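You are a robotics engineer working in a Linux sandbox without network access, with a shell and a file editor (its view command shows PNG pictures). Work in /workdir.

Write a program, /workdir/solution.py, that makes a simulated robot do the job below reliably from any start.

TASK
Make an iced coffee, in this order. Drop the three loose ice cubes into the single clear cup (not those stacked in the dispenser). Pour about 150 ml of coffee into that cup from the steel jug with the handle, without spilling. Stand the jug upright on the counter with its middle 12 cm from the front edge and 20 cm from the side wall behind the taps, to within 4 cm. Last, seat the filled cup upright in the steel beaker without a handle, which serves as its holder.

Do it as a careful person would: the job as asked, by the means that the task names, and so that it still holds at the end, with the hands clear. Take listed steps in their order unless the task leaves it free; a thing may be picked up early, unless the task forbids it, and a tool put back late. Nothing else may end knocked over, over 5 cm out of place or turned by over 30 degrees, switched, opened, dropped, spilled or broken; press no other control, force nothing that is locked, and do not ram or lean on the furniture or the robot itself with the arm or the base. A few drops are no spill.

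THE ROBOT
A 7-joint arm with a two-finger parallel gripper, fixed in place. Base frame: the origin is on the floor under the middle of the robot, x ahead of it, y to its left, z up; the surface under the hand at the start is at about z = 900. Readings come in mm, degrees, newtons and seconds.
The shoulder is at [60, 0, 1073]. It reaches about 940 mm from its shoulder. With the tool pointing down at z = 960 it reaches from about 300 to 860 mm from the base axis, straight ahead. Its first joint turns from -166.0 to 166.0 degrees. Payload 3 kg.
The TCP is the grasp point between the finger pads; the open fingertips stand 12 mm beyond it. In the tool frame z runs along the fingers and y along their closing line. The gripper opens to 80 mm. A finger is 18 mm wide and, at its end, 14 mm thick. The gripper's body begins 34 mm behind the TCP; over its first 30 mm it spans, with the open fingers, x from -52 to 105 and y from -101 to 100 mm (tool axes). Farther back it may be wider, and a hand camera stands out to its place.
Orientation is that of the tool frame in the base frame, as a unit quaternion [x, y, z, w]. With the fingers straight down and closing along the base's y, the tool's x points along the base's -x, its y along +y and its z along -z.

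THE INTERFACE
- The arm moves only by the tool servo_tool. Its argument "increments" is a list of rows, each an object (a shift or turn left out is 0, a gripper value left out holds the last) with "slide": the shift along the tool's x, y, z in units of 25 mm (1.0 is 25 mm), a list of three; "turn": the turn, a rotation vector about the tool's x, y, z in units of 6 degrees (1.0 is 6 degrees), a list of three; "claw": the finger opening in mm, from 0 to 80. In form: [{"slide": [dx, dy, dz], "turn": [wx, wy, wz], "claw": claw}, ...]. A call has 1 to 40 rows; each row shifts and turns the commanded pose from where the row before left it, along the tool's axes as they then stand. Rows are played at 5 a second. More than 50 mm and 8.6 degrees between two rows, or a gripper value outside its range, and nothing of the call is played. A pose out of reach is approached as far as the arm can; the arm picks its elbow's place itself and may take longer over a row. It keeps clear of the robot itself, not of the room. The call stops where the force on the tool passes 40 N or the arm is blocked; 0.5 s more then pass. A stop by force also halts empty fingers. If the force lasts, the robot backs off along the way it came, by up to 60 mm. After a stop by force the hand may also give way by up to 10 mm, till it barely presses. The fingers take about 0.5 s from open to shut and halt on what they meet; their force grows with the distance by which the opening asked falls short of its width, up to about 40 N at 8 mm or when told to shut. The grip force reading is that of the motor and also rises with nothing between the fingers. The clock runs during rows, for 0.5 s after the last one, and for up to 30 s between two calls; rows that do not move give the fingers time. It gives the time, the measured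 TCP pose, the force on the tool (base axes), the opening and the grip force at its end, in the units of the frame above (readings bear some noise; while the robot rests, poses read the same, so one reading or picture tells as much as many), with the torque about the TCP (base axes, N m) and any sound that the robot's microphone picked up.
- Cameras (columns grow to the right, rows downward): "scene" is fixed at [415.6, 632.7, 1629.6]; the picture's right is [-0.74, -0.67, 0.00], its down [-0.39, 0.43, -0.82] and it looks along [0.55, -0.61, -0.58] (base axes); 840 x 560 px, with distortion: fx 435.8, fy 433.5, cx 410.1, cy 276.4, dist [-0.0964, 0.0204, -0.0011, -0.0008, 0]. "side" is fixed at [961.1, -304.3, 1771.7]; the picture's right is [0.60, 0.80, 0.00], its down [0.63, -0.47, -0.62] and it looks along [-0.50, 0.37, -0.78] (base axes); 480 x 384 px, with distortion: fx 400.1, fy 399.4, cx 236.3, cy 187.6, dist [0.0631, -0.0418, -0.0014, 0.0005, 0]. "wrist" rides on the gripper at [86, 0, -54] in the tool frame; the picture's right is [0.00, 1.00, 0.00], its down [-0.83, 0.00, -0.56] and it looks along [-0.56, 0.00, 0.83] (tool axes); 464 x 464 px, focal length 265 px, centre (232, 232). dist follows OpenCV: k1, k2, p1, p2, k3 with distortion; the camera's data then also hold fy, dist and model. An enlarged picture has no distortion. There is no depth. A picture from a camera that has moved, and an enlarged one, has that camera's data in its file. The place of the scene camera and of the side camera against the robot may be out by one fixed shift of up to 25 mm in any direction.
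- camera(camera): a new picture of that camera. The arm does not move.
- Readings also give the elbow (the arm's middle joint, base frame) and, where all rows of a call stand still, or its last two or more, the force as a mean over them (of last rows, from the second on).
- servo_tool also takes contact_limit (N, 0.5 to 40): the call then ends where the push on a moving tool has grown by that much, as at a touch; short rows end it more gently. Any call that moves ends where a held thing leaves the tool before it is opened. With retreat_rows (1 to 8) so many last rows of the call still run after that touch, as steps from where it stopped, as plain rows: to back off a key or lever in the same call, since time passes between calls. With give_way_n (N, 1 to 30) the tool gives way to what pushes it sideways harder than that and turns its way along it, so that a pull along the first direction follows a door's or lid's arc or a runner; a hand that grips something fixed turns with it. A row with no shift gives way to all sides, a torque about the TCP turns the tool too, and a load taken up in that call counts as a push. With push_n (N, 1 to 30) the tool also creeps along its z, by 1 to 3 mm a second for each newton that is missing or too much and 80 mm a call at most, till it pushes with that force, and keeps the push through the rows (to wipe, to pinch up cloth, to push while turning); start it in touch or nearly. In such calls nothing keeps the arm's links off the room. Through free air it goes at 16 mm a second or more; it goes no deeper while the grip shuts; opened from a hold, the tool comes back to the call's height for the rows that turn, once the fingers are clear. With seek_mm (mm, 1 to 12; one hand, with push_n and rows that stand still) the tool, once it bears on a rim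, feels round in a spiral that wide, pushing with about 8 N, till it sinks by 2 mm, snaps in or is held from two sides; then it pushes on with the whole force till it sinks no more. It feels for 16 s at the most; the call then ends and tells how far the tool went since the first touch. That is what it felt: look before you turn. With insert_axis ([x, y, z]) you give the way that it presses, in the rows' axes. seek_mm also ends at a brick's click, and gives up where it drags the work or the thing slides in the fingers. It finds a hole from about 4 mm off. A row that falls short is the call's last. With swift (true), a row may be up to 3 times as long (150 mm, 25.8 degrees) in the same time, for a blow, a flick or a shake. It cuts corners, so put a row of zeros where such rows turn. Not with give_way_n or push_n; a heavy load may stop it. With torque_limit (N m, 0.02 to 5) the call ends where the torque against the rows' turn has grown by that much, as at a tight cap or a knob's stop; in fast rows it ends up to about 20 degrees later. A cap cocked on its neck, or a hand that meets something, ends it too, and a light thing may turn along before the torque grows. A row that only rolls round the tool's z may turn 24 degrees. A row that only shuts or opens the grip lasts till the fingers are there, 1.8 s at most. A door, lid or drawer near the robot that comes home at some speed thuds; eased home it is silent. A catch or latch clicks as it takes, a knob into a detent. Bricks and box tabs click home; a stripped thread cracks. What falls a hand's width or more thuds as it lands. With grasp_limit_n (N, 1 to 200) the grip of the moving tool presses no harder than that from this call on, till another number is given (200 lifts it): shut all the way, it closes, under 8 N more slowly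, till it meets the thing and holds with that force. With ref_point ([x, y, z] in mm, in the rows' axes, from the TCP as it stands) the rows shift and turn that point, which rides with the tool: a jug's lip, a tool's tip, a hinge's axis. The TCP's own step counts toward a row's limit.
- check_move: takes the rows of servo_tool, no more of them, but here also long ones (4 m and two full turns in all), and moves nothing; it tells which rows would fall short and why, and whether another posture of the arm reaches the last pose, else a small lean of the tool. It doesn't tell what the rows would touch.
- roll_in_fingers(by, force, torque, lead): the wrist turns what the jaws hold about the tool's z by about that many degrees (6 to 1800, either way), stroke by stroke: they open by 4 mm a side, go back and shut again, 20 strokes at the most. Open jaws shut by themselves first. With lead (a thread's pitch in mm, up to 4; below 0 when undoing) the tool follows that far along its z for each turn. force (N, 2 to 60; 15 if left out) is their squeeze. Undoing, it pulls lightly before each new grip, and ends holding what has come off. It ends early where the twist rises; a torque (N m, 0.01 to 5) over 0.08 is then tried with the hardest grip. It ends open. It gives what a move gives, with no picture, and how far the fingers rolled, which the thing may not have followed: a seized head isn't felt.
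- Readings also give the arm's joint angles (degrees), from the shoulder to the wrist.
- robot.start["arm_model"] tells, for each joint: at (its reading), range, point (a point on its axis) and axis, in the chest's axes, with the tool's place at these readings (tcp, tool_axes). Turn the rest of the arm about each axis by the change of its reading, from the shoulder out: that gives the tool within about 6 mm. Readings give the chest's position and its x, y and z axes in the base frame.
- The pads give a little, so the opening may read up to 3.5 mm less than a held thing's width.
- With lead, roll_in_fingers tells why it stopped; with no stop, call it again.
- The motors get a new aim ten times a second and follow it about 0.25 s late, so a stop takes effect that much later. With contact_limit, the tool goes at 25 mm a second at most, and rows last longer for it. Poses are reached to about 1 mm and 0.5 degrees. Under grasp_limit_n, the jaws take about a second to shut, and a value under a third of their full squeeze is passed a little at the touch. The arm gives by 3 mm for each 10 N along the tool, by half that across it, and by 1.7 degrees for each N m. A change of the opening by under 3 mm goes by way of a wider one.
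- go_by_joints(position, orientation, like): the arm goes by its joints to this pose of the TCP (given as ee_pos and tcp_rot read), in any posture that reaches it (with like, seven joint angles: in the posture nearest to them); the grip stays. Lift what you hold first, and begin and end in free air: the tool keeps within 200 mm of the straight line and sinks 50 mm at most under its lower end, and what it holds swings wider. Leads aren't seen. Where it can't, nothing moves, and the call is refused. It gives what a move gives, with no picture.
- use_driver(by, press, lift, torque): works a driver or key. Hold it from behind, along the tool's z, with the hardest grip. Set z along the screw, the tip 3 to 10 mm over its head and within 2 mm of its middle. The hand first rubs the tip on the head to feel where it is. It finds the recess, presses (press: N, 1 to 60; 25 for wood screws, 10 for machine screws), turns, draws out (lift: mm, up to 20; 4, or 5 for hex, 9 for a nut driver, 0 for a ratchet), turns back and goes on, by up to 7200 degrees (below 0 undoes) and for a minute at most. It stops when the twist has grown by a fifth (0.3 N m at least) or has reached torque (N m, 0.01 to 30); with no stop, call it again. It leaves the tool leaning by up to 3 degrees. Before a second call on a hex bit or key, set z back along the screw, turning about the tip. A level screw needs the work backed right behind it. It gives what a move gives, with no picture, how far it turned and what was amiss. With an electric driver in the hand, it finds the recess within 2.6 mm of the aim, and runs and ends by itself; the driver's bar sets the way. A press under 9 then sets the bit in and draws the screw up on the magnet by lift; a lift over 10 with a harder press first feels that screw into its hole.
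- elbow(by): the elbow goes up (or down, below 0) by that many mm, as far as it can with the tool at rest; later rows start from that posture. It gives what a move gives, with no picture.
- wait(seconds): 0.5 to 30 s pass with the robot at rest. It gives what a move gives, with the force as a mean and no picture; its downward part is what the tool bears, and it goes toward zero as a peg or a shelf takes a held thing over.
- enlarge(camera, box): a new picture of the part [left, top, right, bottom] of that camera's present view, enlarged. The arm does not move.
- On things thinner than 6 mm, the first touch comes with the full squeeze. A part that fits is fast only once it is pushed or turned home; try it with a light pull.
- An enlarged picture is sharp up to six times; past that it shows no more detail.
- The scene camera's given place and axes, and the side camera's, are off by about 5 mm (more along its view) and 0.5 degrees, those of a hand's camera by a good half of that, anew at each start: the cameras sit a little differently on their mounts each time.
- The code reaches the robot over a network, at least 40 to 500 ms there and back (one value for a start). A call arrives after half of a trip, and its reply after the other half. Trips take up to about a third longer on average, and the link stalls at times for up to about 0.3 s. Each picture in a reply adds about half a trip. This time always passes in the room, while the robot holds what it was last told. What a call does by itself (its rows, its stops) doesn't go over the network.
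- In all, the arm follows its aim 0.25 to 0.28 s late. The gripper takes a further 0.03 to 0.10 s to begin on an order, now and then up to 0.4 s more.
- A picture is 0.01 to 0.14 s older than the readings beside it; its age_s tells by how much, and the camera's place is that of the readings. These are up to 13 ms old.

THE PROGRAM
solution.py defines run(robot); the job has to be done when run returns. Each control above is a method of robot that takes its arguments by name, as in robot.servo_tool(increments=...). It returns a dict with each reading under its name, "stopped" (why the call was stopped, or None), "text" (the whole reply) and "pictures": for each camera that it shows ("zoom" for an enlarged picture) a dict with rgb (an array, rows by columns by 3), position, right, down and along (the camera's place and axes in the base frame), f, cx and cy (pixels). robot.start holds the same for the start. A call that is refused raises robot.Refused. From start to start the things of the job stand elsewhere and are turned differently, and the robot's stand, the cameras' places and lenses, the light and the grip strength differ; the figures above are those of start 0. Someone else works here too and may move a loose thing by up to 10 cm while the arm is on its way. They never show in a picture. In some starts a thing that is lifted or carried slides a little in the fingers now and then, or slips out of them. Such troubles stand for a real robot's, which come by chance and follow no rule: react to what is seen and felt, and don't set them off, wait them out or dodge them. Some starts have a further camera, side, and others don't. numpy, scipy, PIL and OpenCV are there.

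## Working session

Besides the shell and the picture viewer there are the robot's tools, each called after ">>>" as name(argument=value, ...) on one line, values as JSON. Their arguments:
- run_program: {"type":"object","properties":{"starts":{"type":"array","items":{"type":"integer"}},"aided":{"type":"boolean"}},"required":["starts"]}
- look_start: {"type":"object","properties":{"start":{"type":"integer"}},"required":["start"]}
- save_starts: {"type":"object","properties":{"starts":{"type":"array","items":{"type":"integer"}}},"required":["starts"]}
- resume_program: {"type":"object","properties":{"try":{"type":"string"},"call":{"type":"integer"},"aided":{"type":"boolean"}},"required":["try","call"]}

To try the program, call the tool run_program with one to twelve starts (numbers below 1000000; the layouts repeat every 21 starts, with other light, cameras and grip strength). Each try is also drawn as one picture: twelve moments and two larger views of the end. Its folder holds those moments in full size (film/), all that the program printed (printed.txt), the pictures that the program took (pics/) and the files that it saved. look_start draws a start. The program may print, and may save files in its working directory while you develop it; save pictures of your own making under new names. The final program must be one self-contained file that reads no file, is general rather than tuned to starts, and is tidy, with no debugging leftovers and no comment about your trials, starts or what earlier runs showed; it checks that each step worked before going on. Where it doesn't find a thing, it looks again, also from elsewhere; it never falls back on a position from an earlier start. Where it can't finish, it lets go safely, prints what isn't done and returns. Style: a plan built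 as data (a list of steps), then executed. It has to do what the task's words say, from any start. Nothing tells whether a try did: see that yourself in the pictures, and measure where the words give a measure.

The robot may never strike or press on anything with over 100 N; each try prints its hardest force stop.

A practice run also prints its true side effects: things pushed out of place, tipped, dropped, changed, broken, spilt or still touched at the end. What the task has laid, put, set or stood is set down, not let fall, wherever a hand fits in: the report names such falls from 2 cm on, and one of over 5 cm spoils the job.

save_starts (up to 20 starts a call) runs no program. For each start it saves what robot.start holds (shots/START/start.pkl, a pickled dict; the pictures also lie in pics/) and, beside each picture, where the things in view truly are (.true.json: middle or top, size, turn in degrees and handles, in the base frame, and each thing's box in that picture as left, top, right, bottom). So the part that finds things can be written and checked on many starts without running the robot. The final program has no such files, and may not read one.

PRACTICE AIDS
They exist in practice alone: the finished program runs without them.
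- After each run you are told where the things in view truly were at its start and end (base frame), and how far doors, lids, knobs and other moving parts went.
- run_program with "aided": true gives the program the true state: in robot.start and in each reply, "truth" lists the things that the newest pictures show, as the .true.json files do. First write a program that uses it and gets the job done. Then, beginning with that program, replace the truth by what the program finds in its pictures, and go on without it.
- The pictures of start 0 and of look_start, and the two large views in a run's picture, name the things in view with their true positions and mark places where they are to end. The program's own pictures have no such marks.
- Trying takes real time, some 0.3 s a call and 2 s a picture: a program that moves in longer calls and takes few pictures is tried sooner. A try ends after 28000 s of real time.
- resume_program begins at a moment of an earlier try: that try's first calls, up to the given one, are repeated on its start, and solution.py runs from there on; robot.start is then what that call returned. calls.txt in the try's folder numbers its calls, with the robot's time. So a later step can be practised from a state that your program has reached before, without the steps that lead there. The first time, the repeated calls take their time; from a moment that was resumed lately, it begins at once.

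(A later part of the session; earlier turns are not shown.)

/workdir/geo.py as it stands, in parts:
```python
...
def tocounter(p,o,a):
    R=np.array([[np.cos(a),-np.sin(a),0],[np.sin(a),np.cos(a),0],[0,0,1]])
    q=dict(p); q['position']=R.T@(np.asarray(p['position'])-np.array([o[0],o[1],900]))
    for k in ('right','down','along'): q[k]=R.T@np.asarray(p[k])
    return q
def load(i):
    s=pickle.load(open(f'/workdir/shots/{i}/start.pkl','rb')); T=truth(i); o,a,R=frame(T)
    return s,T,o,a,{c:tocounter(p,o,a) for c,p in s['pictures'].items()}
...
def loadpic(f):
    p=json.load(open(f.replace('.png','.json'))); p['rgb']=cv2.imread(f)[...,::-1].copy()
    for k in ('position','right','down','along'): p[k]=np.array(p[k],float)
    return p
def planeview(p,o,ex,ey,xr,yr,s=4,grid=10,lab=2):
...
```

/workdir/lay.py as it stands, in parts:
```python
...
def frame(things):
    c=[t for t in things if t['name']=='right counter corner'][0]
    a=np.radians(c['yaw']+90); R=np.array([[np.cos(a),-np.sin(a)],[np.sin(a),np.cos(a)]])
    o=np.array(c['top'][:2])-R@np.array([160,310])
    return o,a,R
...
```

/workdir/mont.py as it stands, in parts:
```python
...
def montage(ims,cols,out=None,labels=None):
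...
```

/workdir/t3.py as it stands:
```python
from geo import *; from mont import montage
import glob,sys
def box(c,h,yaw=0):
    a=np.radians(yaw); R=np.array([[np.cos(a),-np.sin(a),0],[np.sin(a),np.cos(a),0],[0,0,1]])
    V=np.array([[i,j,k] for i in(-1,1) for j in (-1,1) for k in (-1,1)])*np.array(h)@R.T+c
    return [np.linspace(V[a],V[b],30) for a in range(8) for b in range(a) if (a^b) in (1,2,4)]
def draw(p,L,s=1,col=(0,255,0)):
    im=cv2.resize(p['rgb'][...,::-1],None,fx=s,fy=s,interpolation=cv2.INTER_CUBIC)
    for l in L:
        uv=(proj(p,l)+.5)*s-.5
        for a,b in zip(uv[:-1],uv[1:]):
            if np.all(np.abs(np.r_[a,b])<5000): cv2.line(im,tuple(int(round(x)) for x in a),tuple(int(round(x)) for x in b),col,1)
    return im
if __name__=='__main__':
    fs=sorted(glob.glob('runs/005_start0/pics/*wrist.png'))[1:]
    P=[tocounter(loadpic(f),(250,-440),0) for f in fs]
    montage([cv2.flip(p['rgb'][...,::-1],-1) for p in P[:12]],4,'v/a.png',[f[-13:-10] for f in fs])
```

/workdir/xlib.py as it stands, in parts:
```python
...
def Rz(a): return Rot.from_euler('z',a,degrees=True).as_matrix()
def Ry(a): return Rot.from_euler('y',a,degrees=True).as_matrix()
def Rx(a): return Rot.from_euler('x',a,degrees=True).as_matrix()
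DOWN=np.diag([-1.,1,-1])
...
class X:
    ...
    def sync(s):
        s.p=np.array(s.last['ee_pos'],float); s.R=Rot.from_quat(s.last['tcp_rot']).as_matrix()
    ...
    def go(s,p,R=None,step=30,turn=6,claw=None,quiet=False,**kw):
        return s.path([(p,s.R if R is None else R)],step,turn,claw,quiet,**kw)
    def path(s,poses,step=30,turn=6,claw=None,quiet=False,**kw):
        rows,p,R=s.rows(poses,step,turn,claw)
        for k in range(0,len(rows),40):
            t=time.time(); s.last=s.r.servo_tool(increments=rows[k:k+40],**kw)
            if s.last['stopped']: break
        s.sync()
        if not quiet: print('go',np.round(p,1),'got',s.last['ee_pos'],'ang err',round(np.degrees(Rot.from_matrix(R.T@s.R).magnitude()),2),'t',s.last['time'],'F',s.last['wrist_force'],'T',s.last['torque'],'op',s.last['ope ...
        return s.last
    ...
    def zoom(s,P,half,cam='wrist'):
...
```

View /workdir/v/a.png

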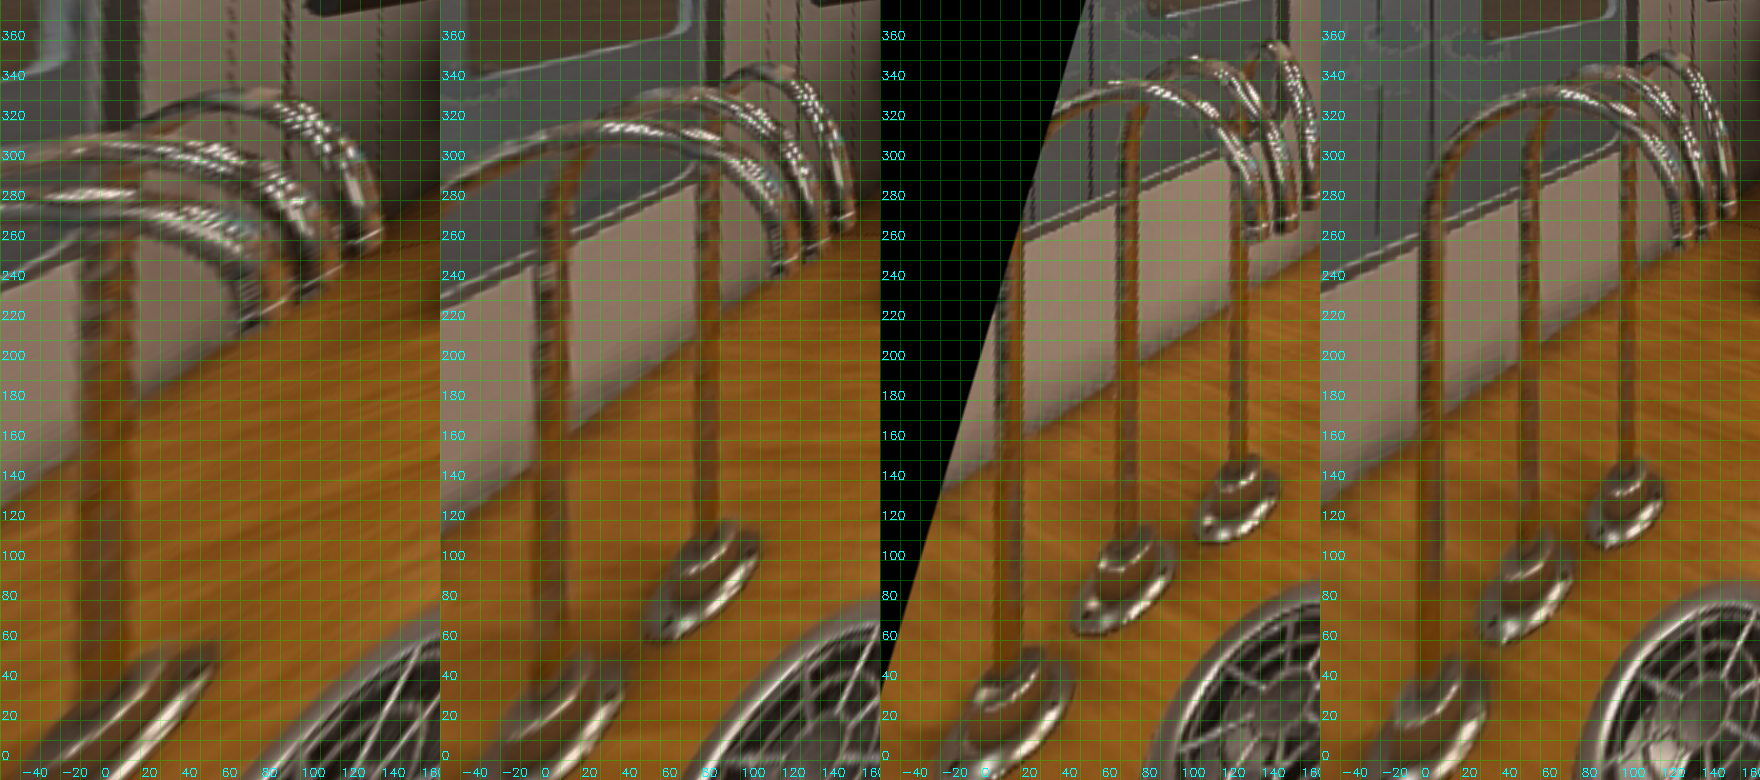

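```bash
cd /workdir; cat > t5.py <<'E'
from t3 import *
def tap(b,t):
    b=np.array(b,float);t=np.array(t,float); r=np.linalg.norm(t-b)/2; d=(t-b)/2/r
    pts=[[*b,0]]+[[*(b+d*r*(1-np.cos(a))),270+r*np.sin(a)] for a in np.linspace(0,np.pi,9)]+[[*t,255]]
    return [np.array(pts)]
def obox(u,v,yaw,xr,yr,zr):
    a=np.radians(yaw); c=np.array([np.mean(xr),np.mean(yr)]); R=np.array([[np.cos(a),-np.sin(a)],[np.sin(a),np.cos(a)]])
    return box([*(R@c+[u,v]),np.mean(zr)],[np.ptp(xr)/2,np.ptp(yr)/2,np.ptp(zr)/2],yaw)
L=tap((274,208),(316,329))+tap((334,195),(334,329))+tap((394,208),(351,329))
L+=obox(685,385,-20,(0,550),(-220,220),(0,88))+obox(685,385,-20,(38,550),(-228,228),(285,520))+obox(685,385,-20,(130,550),(-220,220),(0,300))
L+=obox(0,0,0,(42,72),(572,1190),(0,204))+obox(0,0,0,(70,302),(608,726),(0,18))+obox(0,0,0,(90,190),(616,716),(0,45))
L+=obox(0,0,0,(0,1380),(-45,0),(0,1100))+obox(0,0,0,(-440,-80),(-300,-148),(-900,630))+obox(0,0,0,(-400,-270),(-148,-50),(30,90))
fs=sorted(glob.glob('runs/005_start0/pics/*wrist.png'))[1:]
P=[tocounter(loadpic(f),(250,-440),0) for f in fs]
ims=[cv2.flip(draw(P[k],L),-1) for k in (0,1,4,5,6,7,8,9)]
for i,c in ((1,'scene'),(7,'scene'),(13,'scene'),(9,'scene'),(3,'wrist'),(7,'wrist'),(6,'scene'),(4,'scene')):
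    s,T,o,a,C=load(i); R=frame(T)[2]
    pl=R.T@(np.array([-154,170])-o)
    ims.append(draw(C[c],L+[np.array([[*pl,z] for z in range(-160,800,50)])],1 if c=='wrist' else 464/840*1.0))
montage(ims,4,'v/a.png')
E
python3 t5.py
```

```text
(no output)
```

View /workdir/v/a.png

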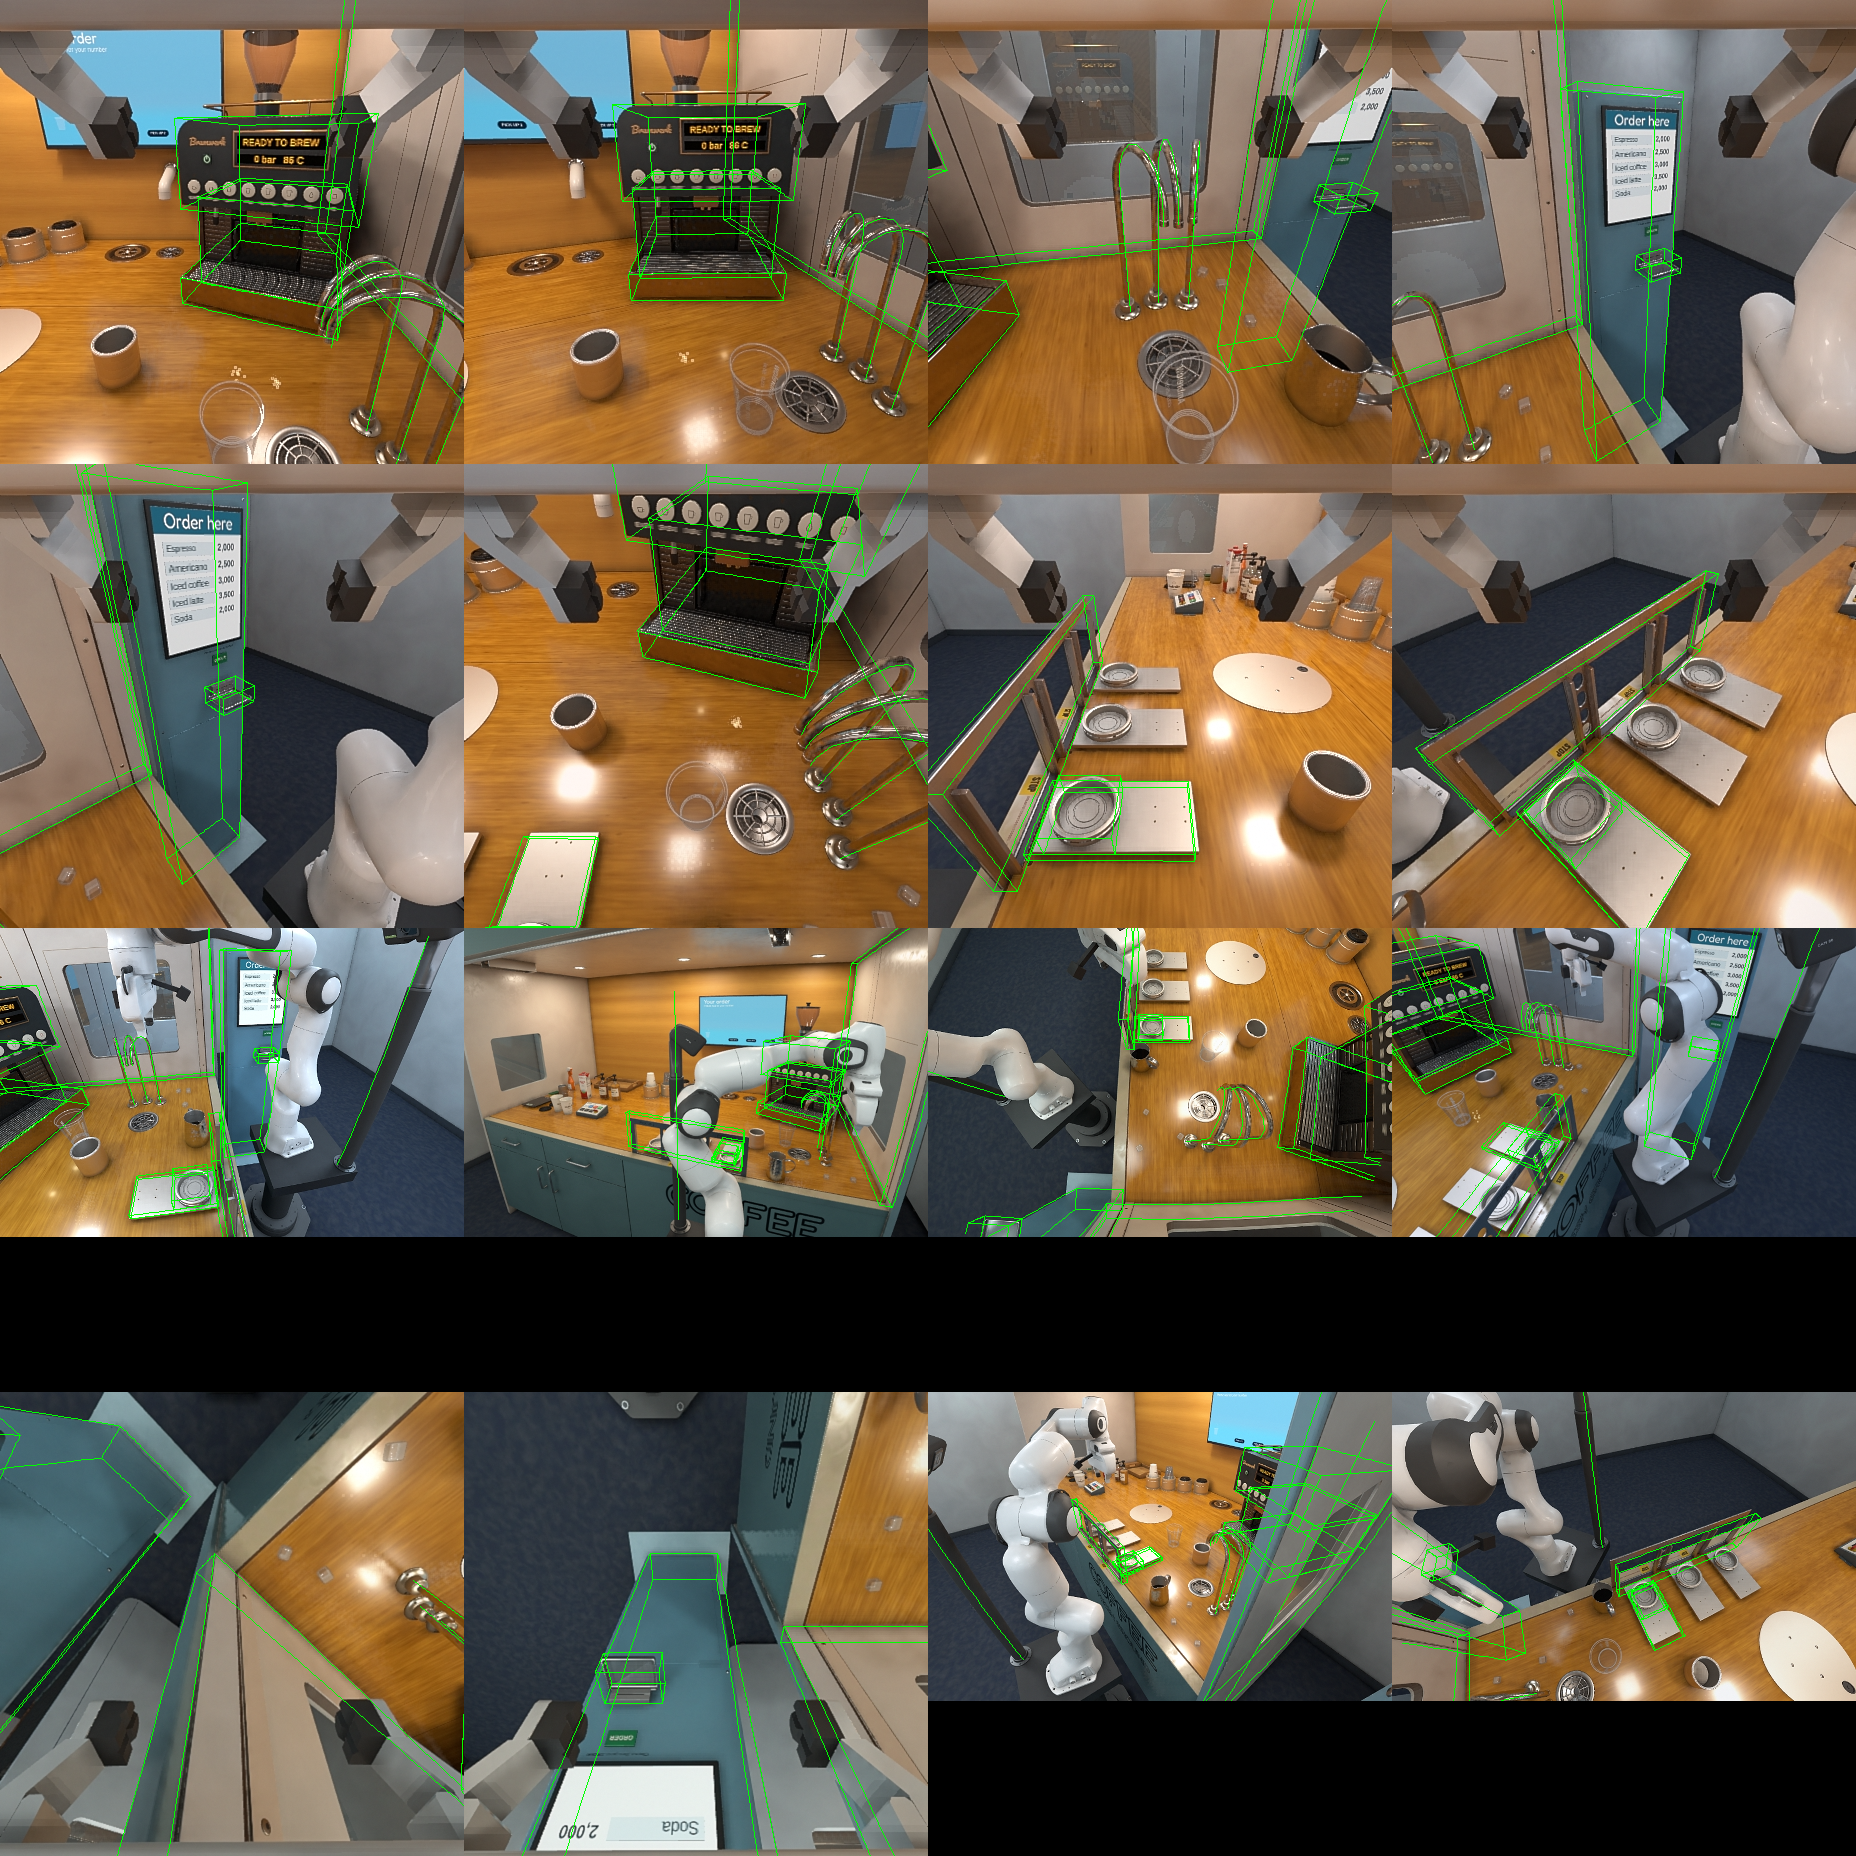

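```bash
cd /workdir; grep -A0 '^go' runs/005_start0/printed.txt | tail -5 | cut -c1-80; ls runs/005_start0/pics/*zoom.png; cat > t6.py <<'E'
from geo import *; from mont import montage
from xlib import Rz,Rx,DOWN
import glob
Z=[loadpic(f) for f in sorted(glob.glob('runs/005_start0/pics/*zoom.png'))]
ims=[]
for k,p,R,e in ((4,[448.6,150.2,1350.4],Rz(4)@Rx(60)@DOWN,0),(5,[500.5,199.9,1299.3],Rz(4)@DOWN,0),(6,[500.4,198.8,1299.8],Rz(94)@DOWN,1)):
    ims.append(planeview(Z[k],p,R[:,e],-R[:,2],(-130,130),(-40,230),2.4))
montage(ims,3,'v/a.png')
E
python3 t6.py
```

```text
go [ 450.  150. 1350.] got [448.6, 150.2, 1350.4] ang err 0.58 t 106.8 F [-0.6, 
--
go [ 500.  200. 1300.] got [500.5, 199.9, 1299.3] ang err 0.28 t 109.8 F [-0.8, 
--
go [ 500.  200. 1300.] got [500.4, 198.8, 1299.8] ang err 0.29 t 113.8 F [-0.3, 
runs/005_start0/pics/046_zoom.png
runs/005_start0/pics/048_zoom.png
runs/005_start0/pics/051_zoom.png
runs/005_start0/pics/053_zoom.png
runs/005_start0/pics/056_zoom.png
runs/005_start0/pics/059_zoom.png
runs/005_start0/pics/062_zoom.png
```

View /workdir/v/a.png

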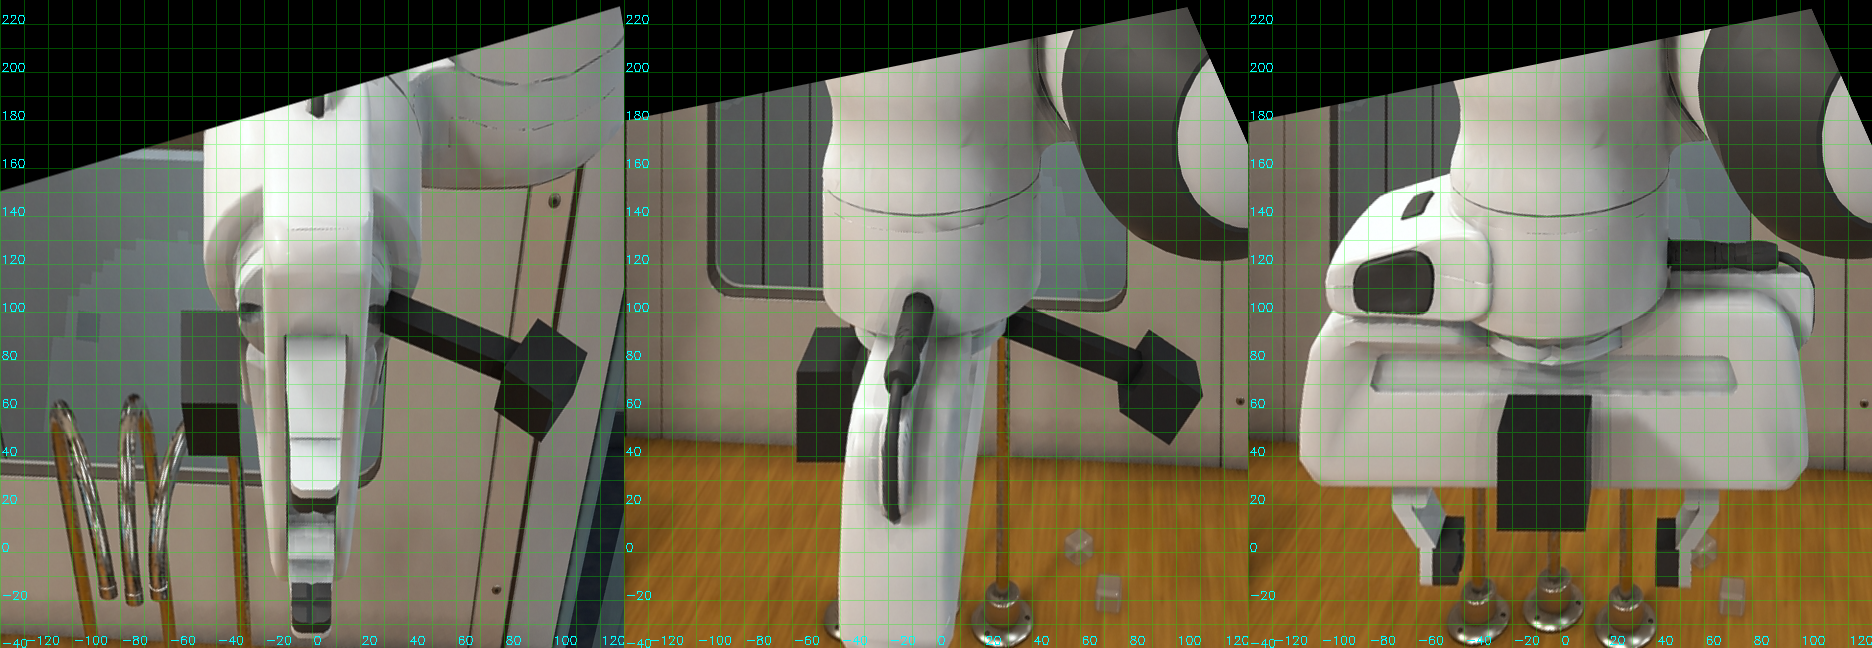

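```bash
cd /workdir; cat > solution.py <<'E'
import sys; sys.path.insert(0,'/workdir')
from xlib import *
def run(robot):
    x=X(robot); rng=np.random.default_rng(1); log=[]
    def rec(kind,**k): log.append(dict(kind=kind,q=x.last['joint angles'],p=x.p.copy(),R=x.R.copy(),t=x.last['time'],F=x.last['wrist_force'],**k))
    rec('start'); x.go([450,150,1420],DOWN); rec('init')
    for n in range(26):
        p=np.array([rng.uniform(350,680),rng.uniform(50,450),rng.uniform(1280,1450)])
        az=rng.uniform(0,360); R=Rz(az)@Ry(rng.uniform(0,50))@Rz(-az)@Rz(rng.uniform(-130,130))@DOWN
        if n%2==0:
            p0,R0=x.p.copy(),x.R.copy(); rv=Rot.from_matrix(R0.T@R).as_rotvec()
            m=int(max(np.linalg.norm(p-p0)/40,np.degrees(np.linalg.norm(rv))/12))+1
            for k in range(1,m+1):
                pk=p0+(p-p0)*k/m; Rk=R0@Rot.from_rotvec(rv*k/m).as_matrix()
                x.go(pk,Rk,quiet=True); rec('step',tp=pk,tR=Rk,stop=x.last['stopped'])
        else:
            rows,_,_=x.rows([(p,R)]); c=robot.check_move(increments=rows[:40]); print(c['text'])
            x.go(p,R); rec('long',tp=p,tR=R,stop=x.last['stopped'])
        if n%6==5:
            x.last=robot.servo_tool(increments=[{}]*10); x.sync(); rec('rest')
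            x.last=robot.elbow(by=-30); x.sync(); rec('elbow'); print(x.last['text'][:300])
            x.last=robot.servo_tool(increments=[{}]*10); x.sync(); rec('rest')
    x.go([450,150,1400],DOWN)
    for like in ([0,-20,0,110,0,90,0],[40,-20,-40,110,0,90,0],[-40,-20,50,110,0,90,0]):
        try:
            x.last=robot.go_by_joints(position=[450,100,1380],orientation=[0,1,0,0],like=like); x.sync(); rec('joints',like=like); print(x.last['text'])
            x.last=robot.servo_tool(increments=[{}]*10); x.sync(); rec('rest')
            x.go([500,150,1350],DOWN); rec('long',tp=np.array([500,150,1350.]),tR=DOWN,stop=None)
        except robot.Refused as e: print('refused',e)
    pickle.dump((robot.start['arm_model'],log),open('/workdir/nulllog.pkl','wb'))
E
```

```text
(no output)
```

>>> run_program(starts=[0], aided=true)

```text
start 0: the program ran to its end; ended at 197 s after 153 calls; force stops 0; side effects: none; picture: runs/006_start0/film.png
truly, at the start (base frame, mm): ice cube middle [441.0, -262.0, 909.0], turned 87.0 degrees; plastic cup middle [589.0, 3.0, 959.0], turned 107.0 degrees; ice cube middle [469.0, -312.0, 909.0], turned 47.0 degrees; ice cube middle [427.0, -156.0, 909.0], turned -98.0 degrees; steel milk jug middle [378.0, -7.0, 955.0], turned 142.0 degrees; right counter corner top [410.0, -130.0, 900.0], turned -90.0 degrees; steel beaker middle [757.0, 245.0, 944.0], turned 81.0 degrees
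truly, at the end (base frame, mm): ice cube middle [441.0, -262.0, 909.0], turned 87.0 degrees; plastic cup middle [589.0, 3.0, 959.0], turned 107.0 degrees; ice cube middle [469.0, -312.0, 909.0], turned 47.0 degrees; ice cube middle [427.0, -156.0, 909.0], turned -98.0 degrees; steel milk jug middle [378.0, -7.0, 955.0], turned 142.0 degrees; right counter corner top [410.0, -130.0, 900.0], turned -90.0 degrees; steel beaker middle [757.0, 245.0, 944.0], turned 81.0 degrees; right pick-up tray middle [427.0, 226.0, 916.0], slid to 0.0 (shut 0.0, open 135.0)
truly, parts that move: right pick-up tray slides from 0 (shut) to 135 (open) mm: 0 at the start, 0 to 0 on the way, 0 at the end; middle pick-up tray slides from 0 (shut) to 135 (open) mm: 0 at the start, 0 to 0 on the way, 0 at the end; left pick-up tray slides from 0 (shut) to 135 (open) mm: 0 at the start, 0 to 0 on the way, 0 at the end; lungo key slides from 0 (shut) to 2 (open) mm: -0 at the start, -0 to -0 on the way, -0 at the end; standby key slides from 0 (shut) to 2 (open) mm: -0 at the start, -0 to -0 on the way, -0 at the end; double key slides from 0 (shut) to 2 (open) mm: -0 at the start, -0 to -0 on the way, -0 at the end; americano key slides from 0 (shut) to 2 (open) mm: -0 at the start, -0 to -0 on the way, -0 at the end; espresso key slides from 0 (shut) to 2 (open) mm: -0 at the start, -0 to -0 on the way, -0 at the end
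ening: 79.9
grip_force: 0.0
joint angles: [19.9, 33.0, 4.3, 26.6, 20.4, 110.5, -84.8]
elbow: [282.8, 89.4, 1294.6]
out of reach, approached as far as the a
would fall short: row 4, 5, 6, 7, 8, 9, 10, 11, 12, 13, 14, 15, 16, 17, 18, 19, 20, 21, 22, 23, 24, 25, 26 (row 4: joint 7 at its end (1 is at the shoulder); short by 6.0 mm and 5.0 degrees; no clear posture reaches the last pose from here; it does with the tool turned by [-15.0, -26.0, -1.0] degrees about the base axes)
go [ 668.4  210.7 1330.2] got [536.5, 344.3, 1330.0] ang err 132.72 t 174.8 F [-0.1, -0.9, -0.1] T [-0.03, -0.04, -0.01] op 79.9 0.0 q [-4.0, 86.1, 150.6, 75.3, -86.9, 127.4, -209.0] stop None []
go [ 450.  150. 1400.] got [536.4, 344.2, 1330.2] ang err 75.49 t 175.6 F [0.8, 0.4, 0.0] T [-0.01, -0.02, -0.01] op 79.9 0.1 q [-4.1, 86.0, 150.6, 75.3, -86.9, 127.5, -209.0] stop None []
time: 181.6
ee_pos: [450.3, 100.2, 1379.8]
tcp_rot: [-0.001, 1.0, -0.001, 0.001]
wrist_force: [0.3, 0.2, -0.1]
torque: [0.03, -0.02, 0.02]
opening: 79.9
grip_force: 0.0
joint angles: [12.3, -19.9, 1.6, 93.3, 0.5, 106.5, 13.8]
elbow: [30.1, -5.9, 1398.0]
chest position: [-0.0, -0.1, 1073.1]
chest axes: [[1.0, -0.0001, 0.0001], [0.0001, 1.0, -0.0001], [-0.0001, 0.0001, 1.0]]
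go [ 500.  150. 1350.] got [498.1, 148.4, 1350.6] ang err 0.16 t 185.3 F [-0.3, 0.4, 0.0] T [0.04, -0.01, 0.01] op 79.9 0.0 q [13.4, -12.0, 4.5, 90.3, 0.8, 101.6, 17.9] stop None []
time: 186.8
ee_pos: [450.3, 99.9, 1379.6]
tcp_rot: [0.0, 1.0, -0.001, 0.002]
wrist_force: [-0.6, 0.6, -0.7]
torque: [0.01, -0.03, -0.02]
opening: 79.9
grip_force: 0.1
joint angles: [40.7, -21.5, -18.5, 93.4, -7.2, 106.8, 21.3]
elbow: [45.3, -46.6, 1395.8]
chest position: [0.1, -0.1, 1073.1]
chest axes: [[1.0, 0.0, 0.0], [0.0, 1.0, 0.0], [0.0, 0.0, 1.0]]
go [ 500.  150. 1350.] got [499.3, 151.5, 1350.4] ang err 0.34 t 190.6 F [-0.2, -0.8, 0.7] T [0.0, 0.01, 0.01] op 79.9 0.1 q [41.2, -12.1, -18.5, 89.6, -3.7, 102.2, 22.3] stop None []
time: 193.4
ee_pos: [449.8, 99.4, 1379.6]
tcp_rot: [0.001, 1.0, 0.002, -0.001]
wrist_force: [1.0, -0.1, 0.2]
torque: [-0.02, -0.01, 0.0]
opening: 79.9
grip_force: 0.1
joint angles: [-30.8, -24.7, 30.4, 92.9, 13.1, 108.4, 1.4]
elbow: [20.5, 70.6, 1390.2]
chest position: [0.1, -0.0, 1073.1]
chest axes: [[1.0, 0.0, 0.0], [0.0, 1.0, 0.0], [0.0, 0.0, 1.0]]
go [ 500.  150. 1350.] got [499.9, 150.3, 1349.8] ang err 0.5 t 197.2 F [-0.6, -0.4, 0.1] T [0.02, -0.02, 0.01] op 79.9 0.1 q [-30.2, -16.0, 39.3, 89.8, 10.0, 102.4, 9.8] stop None []
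```

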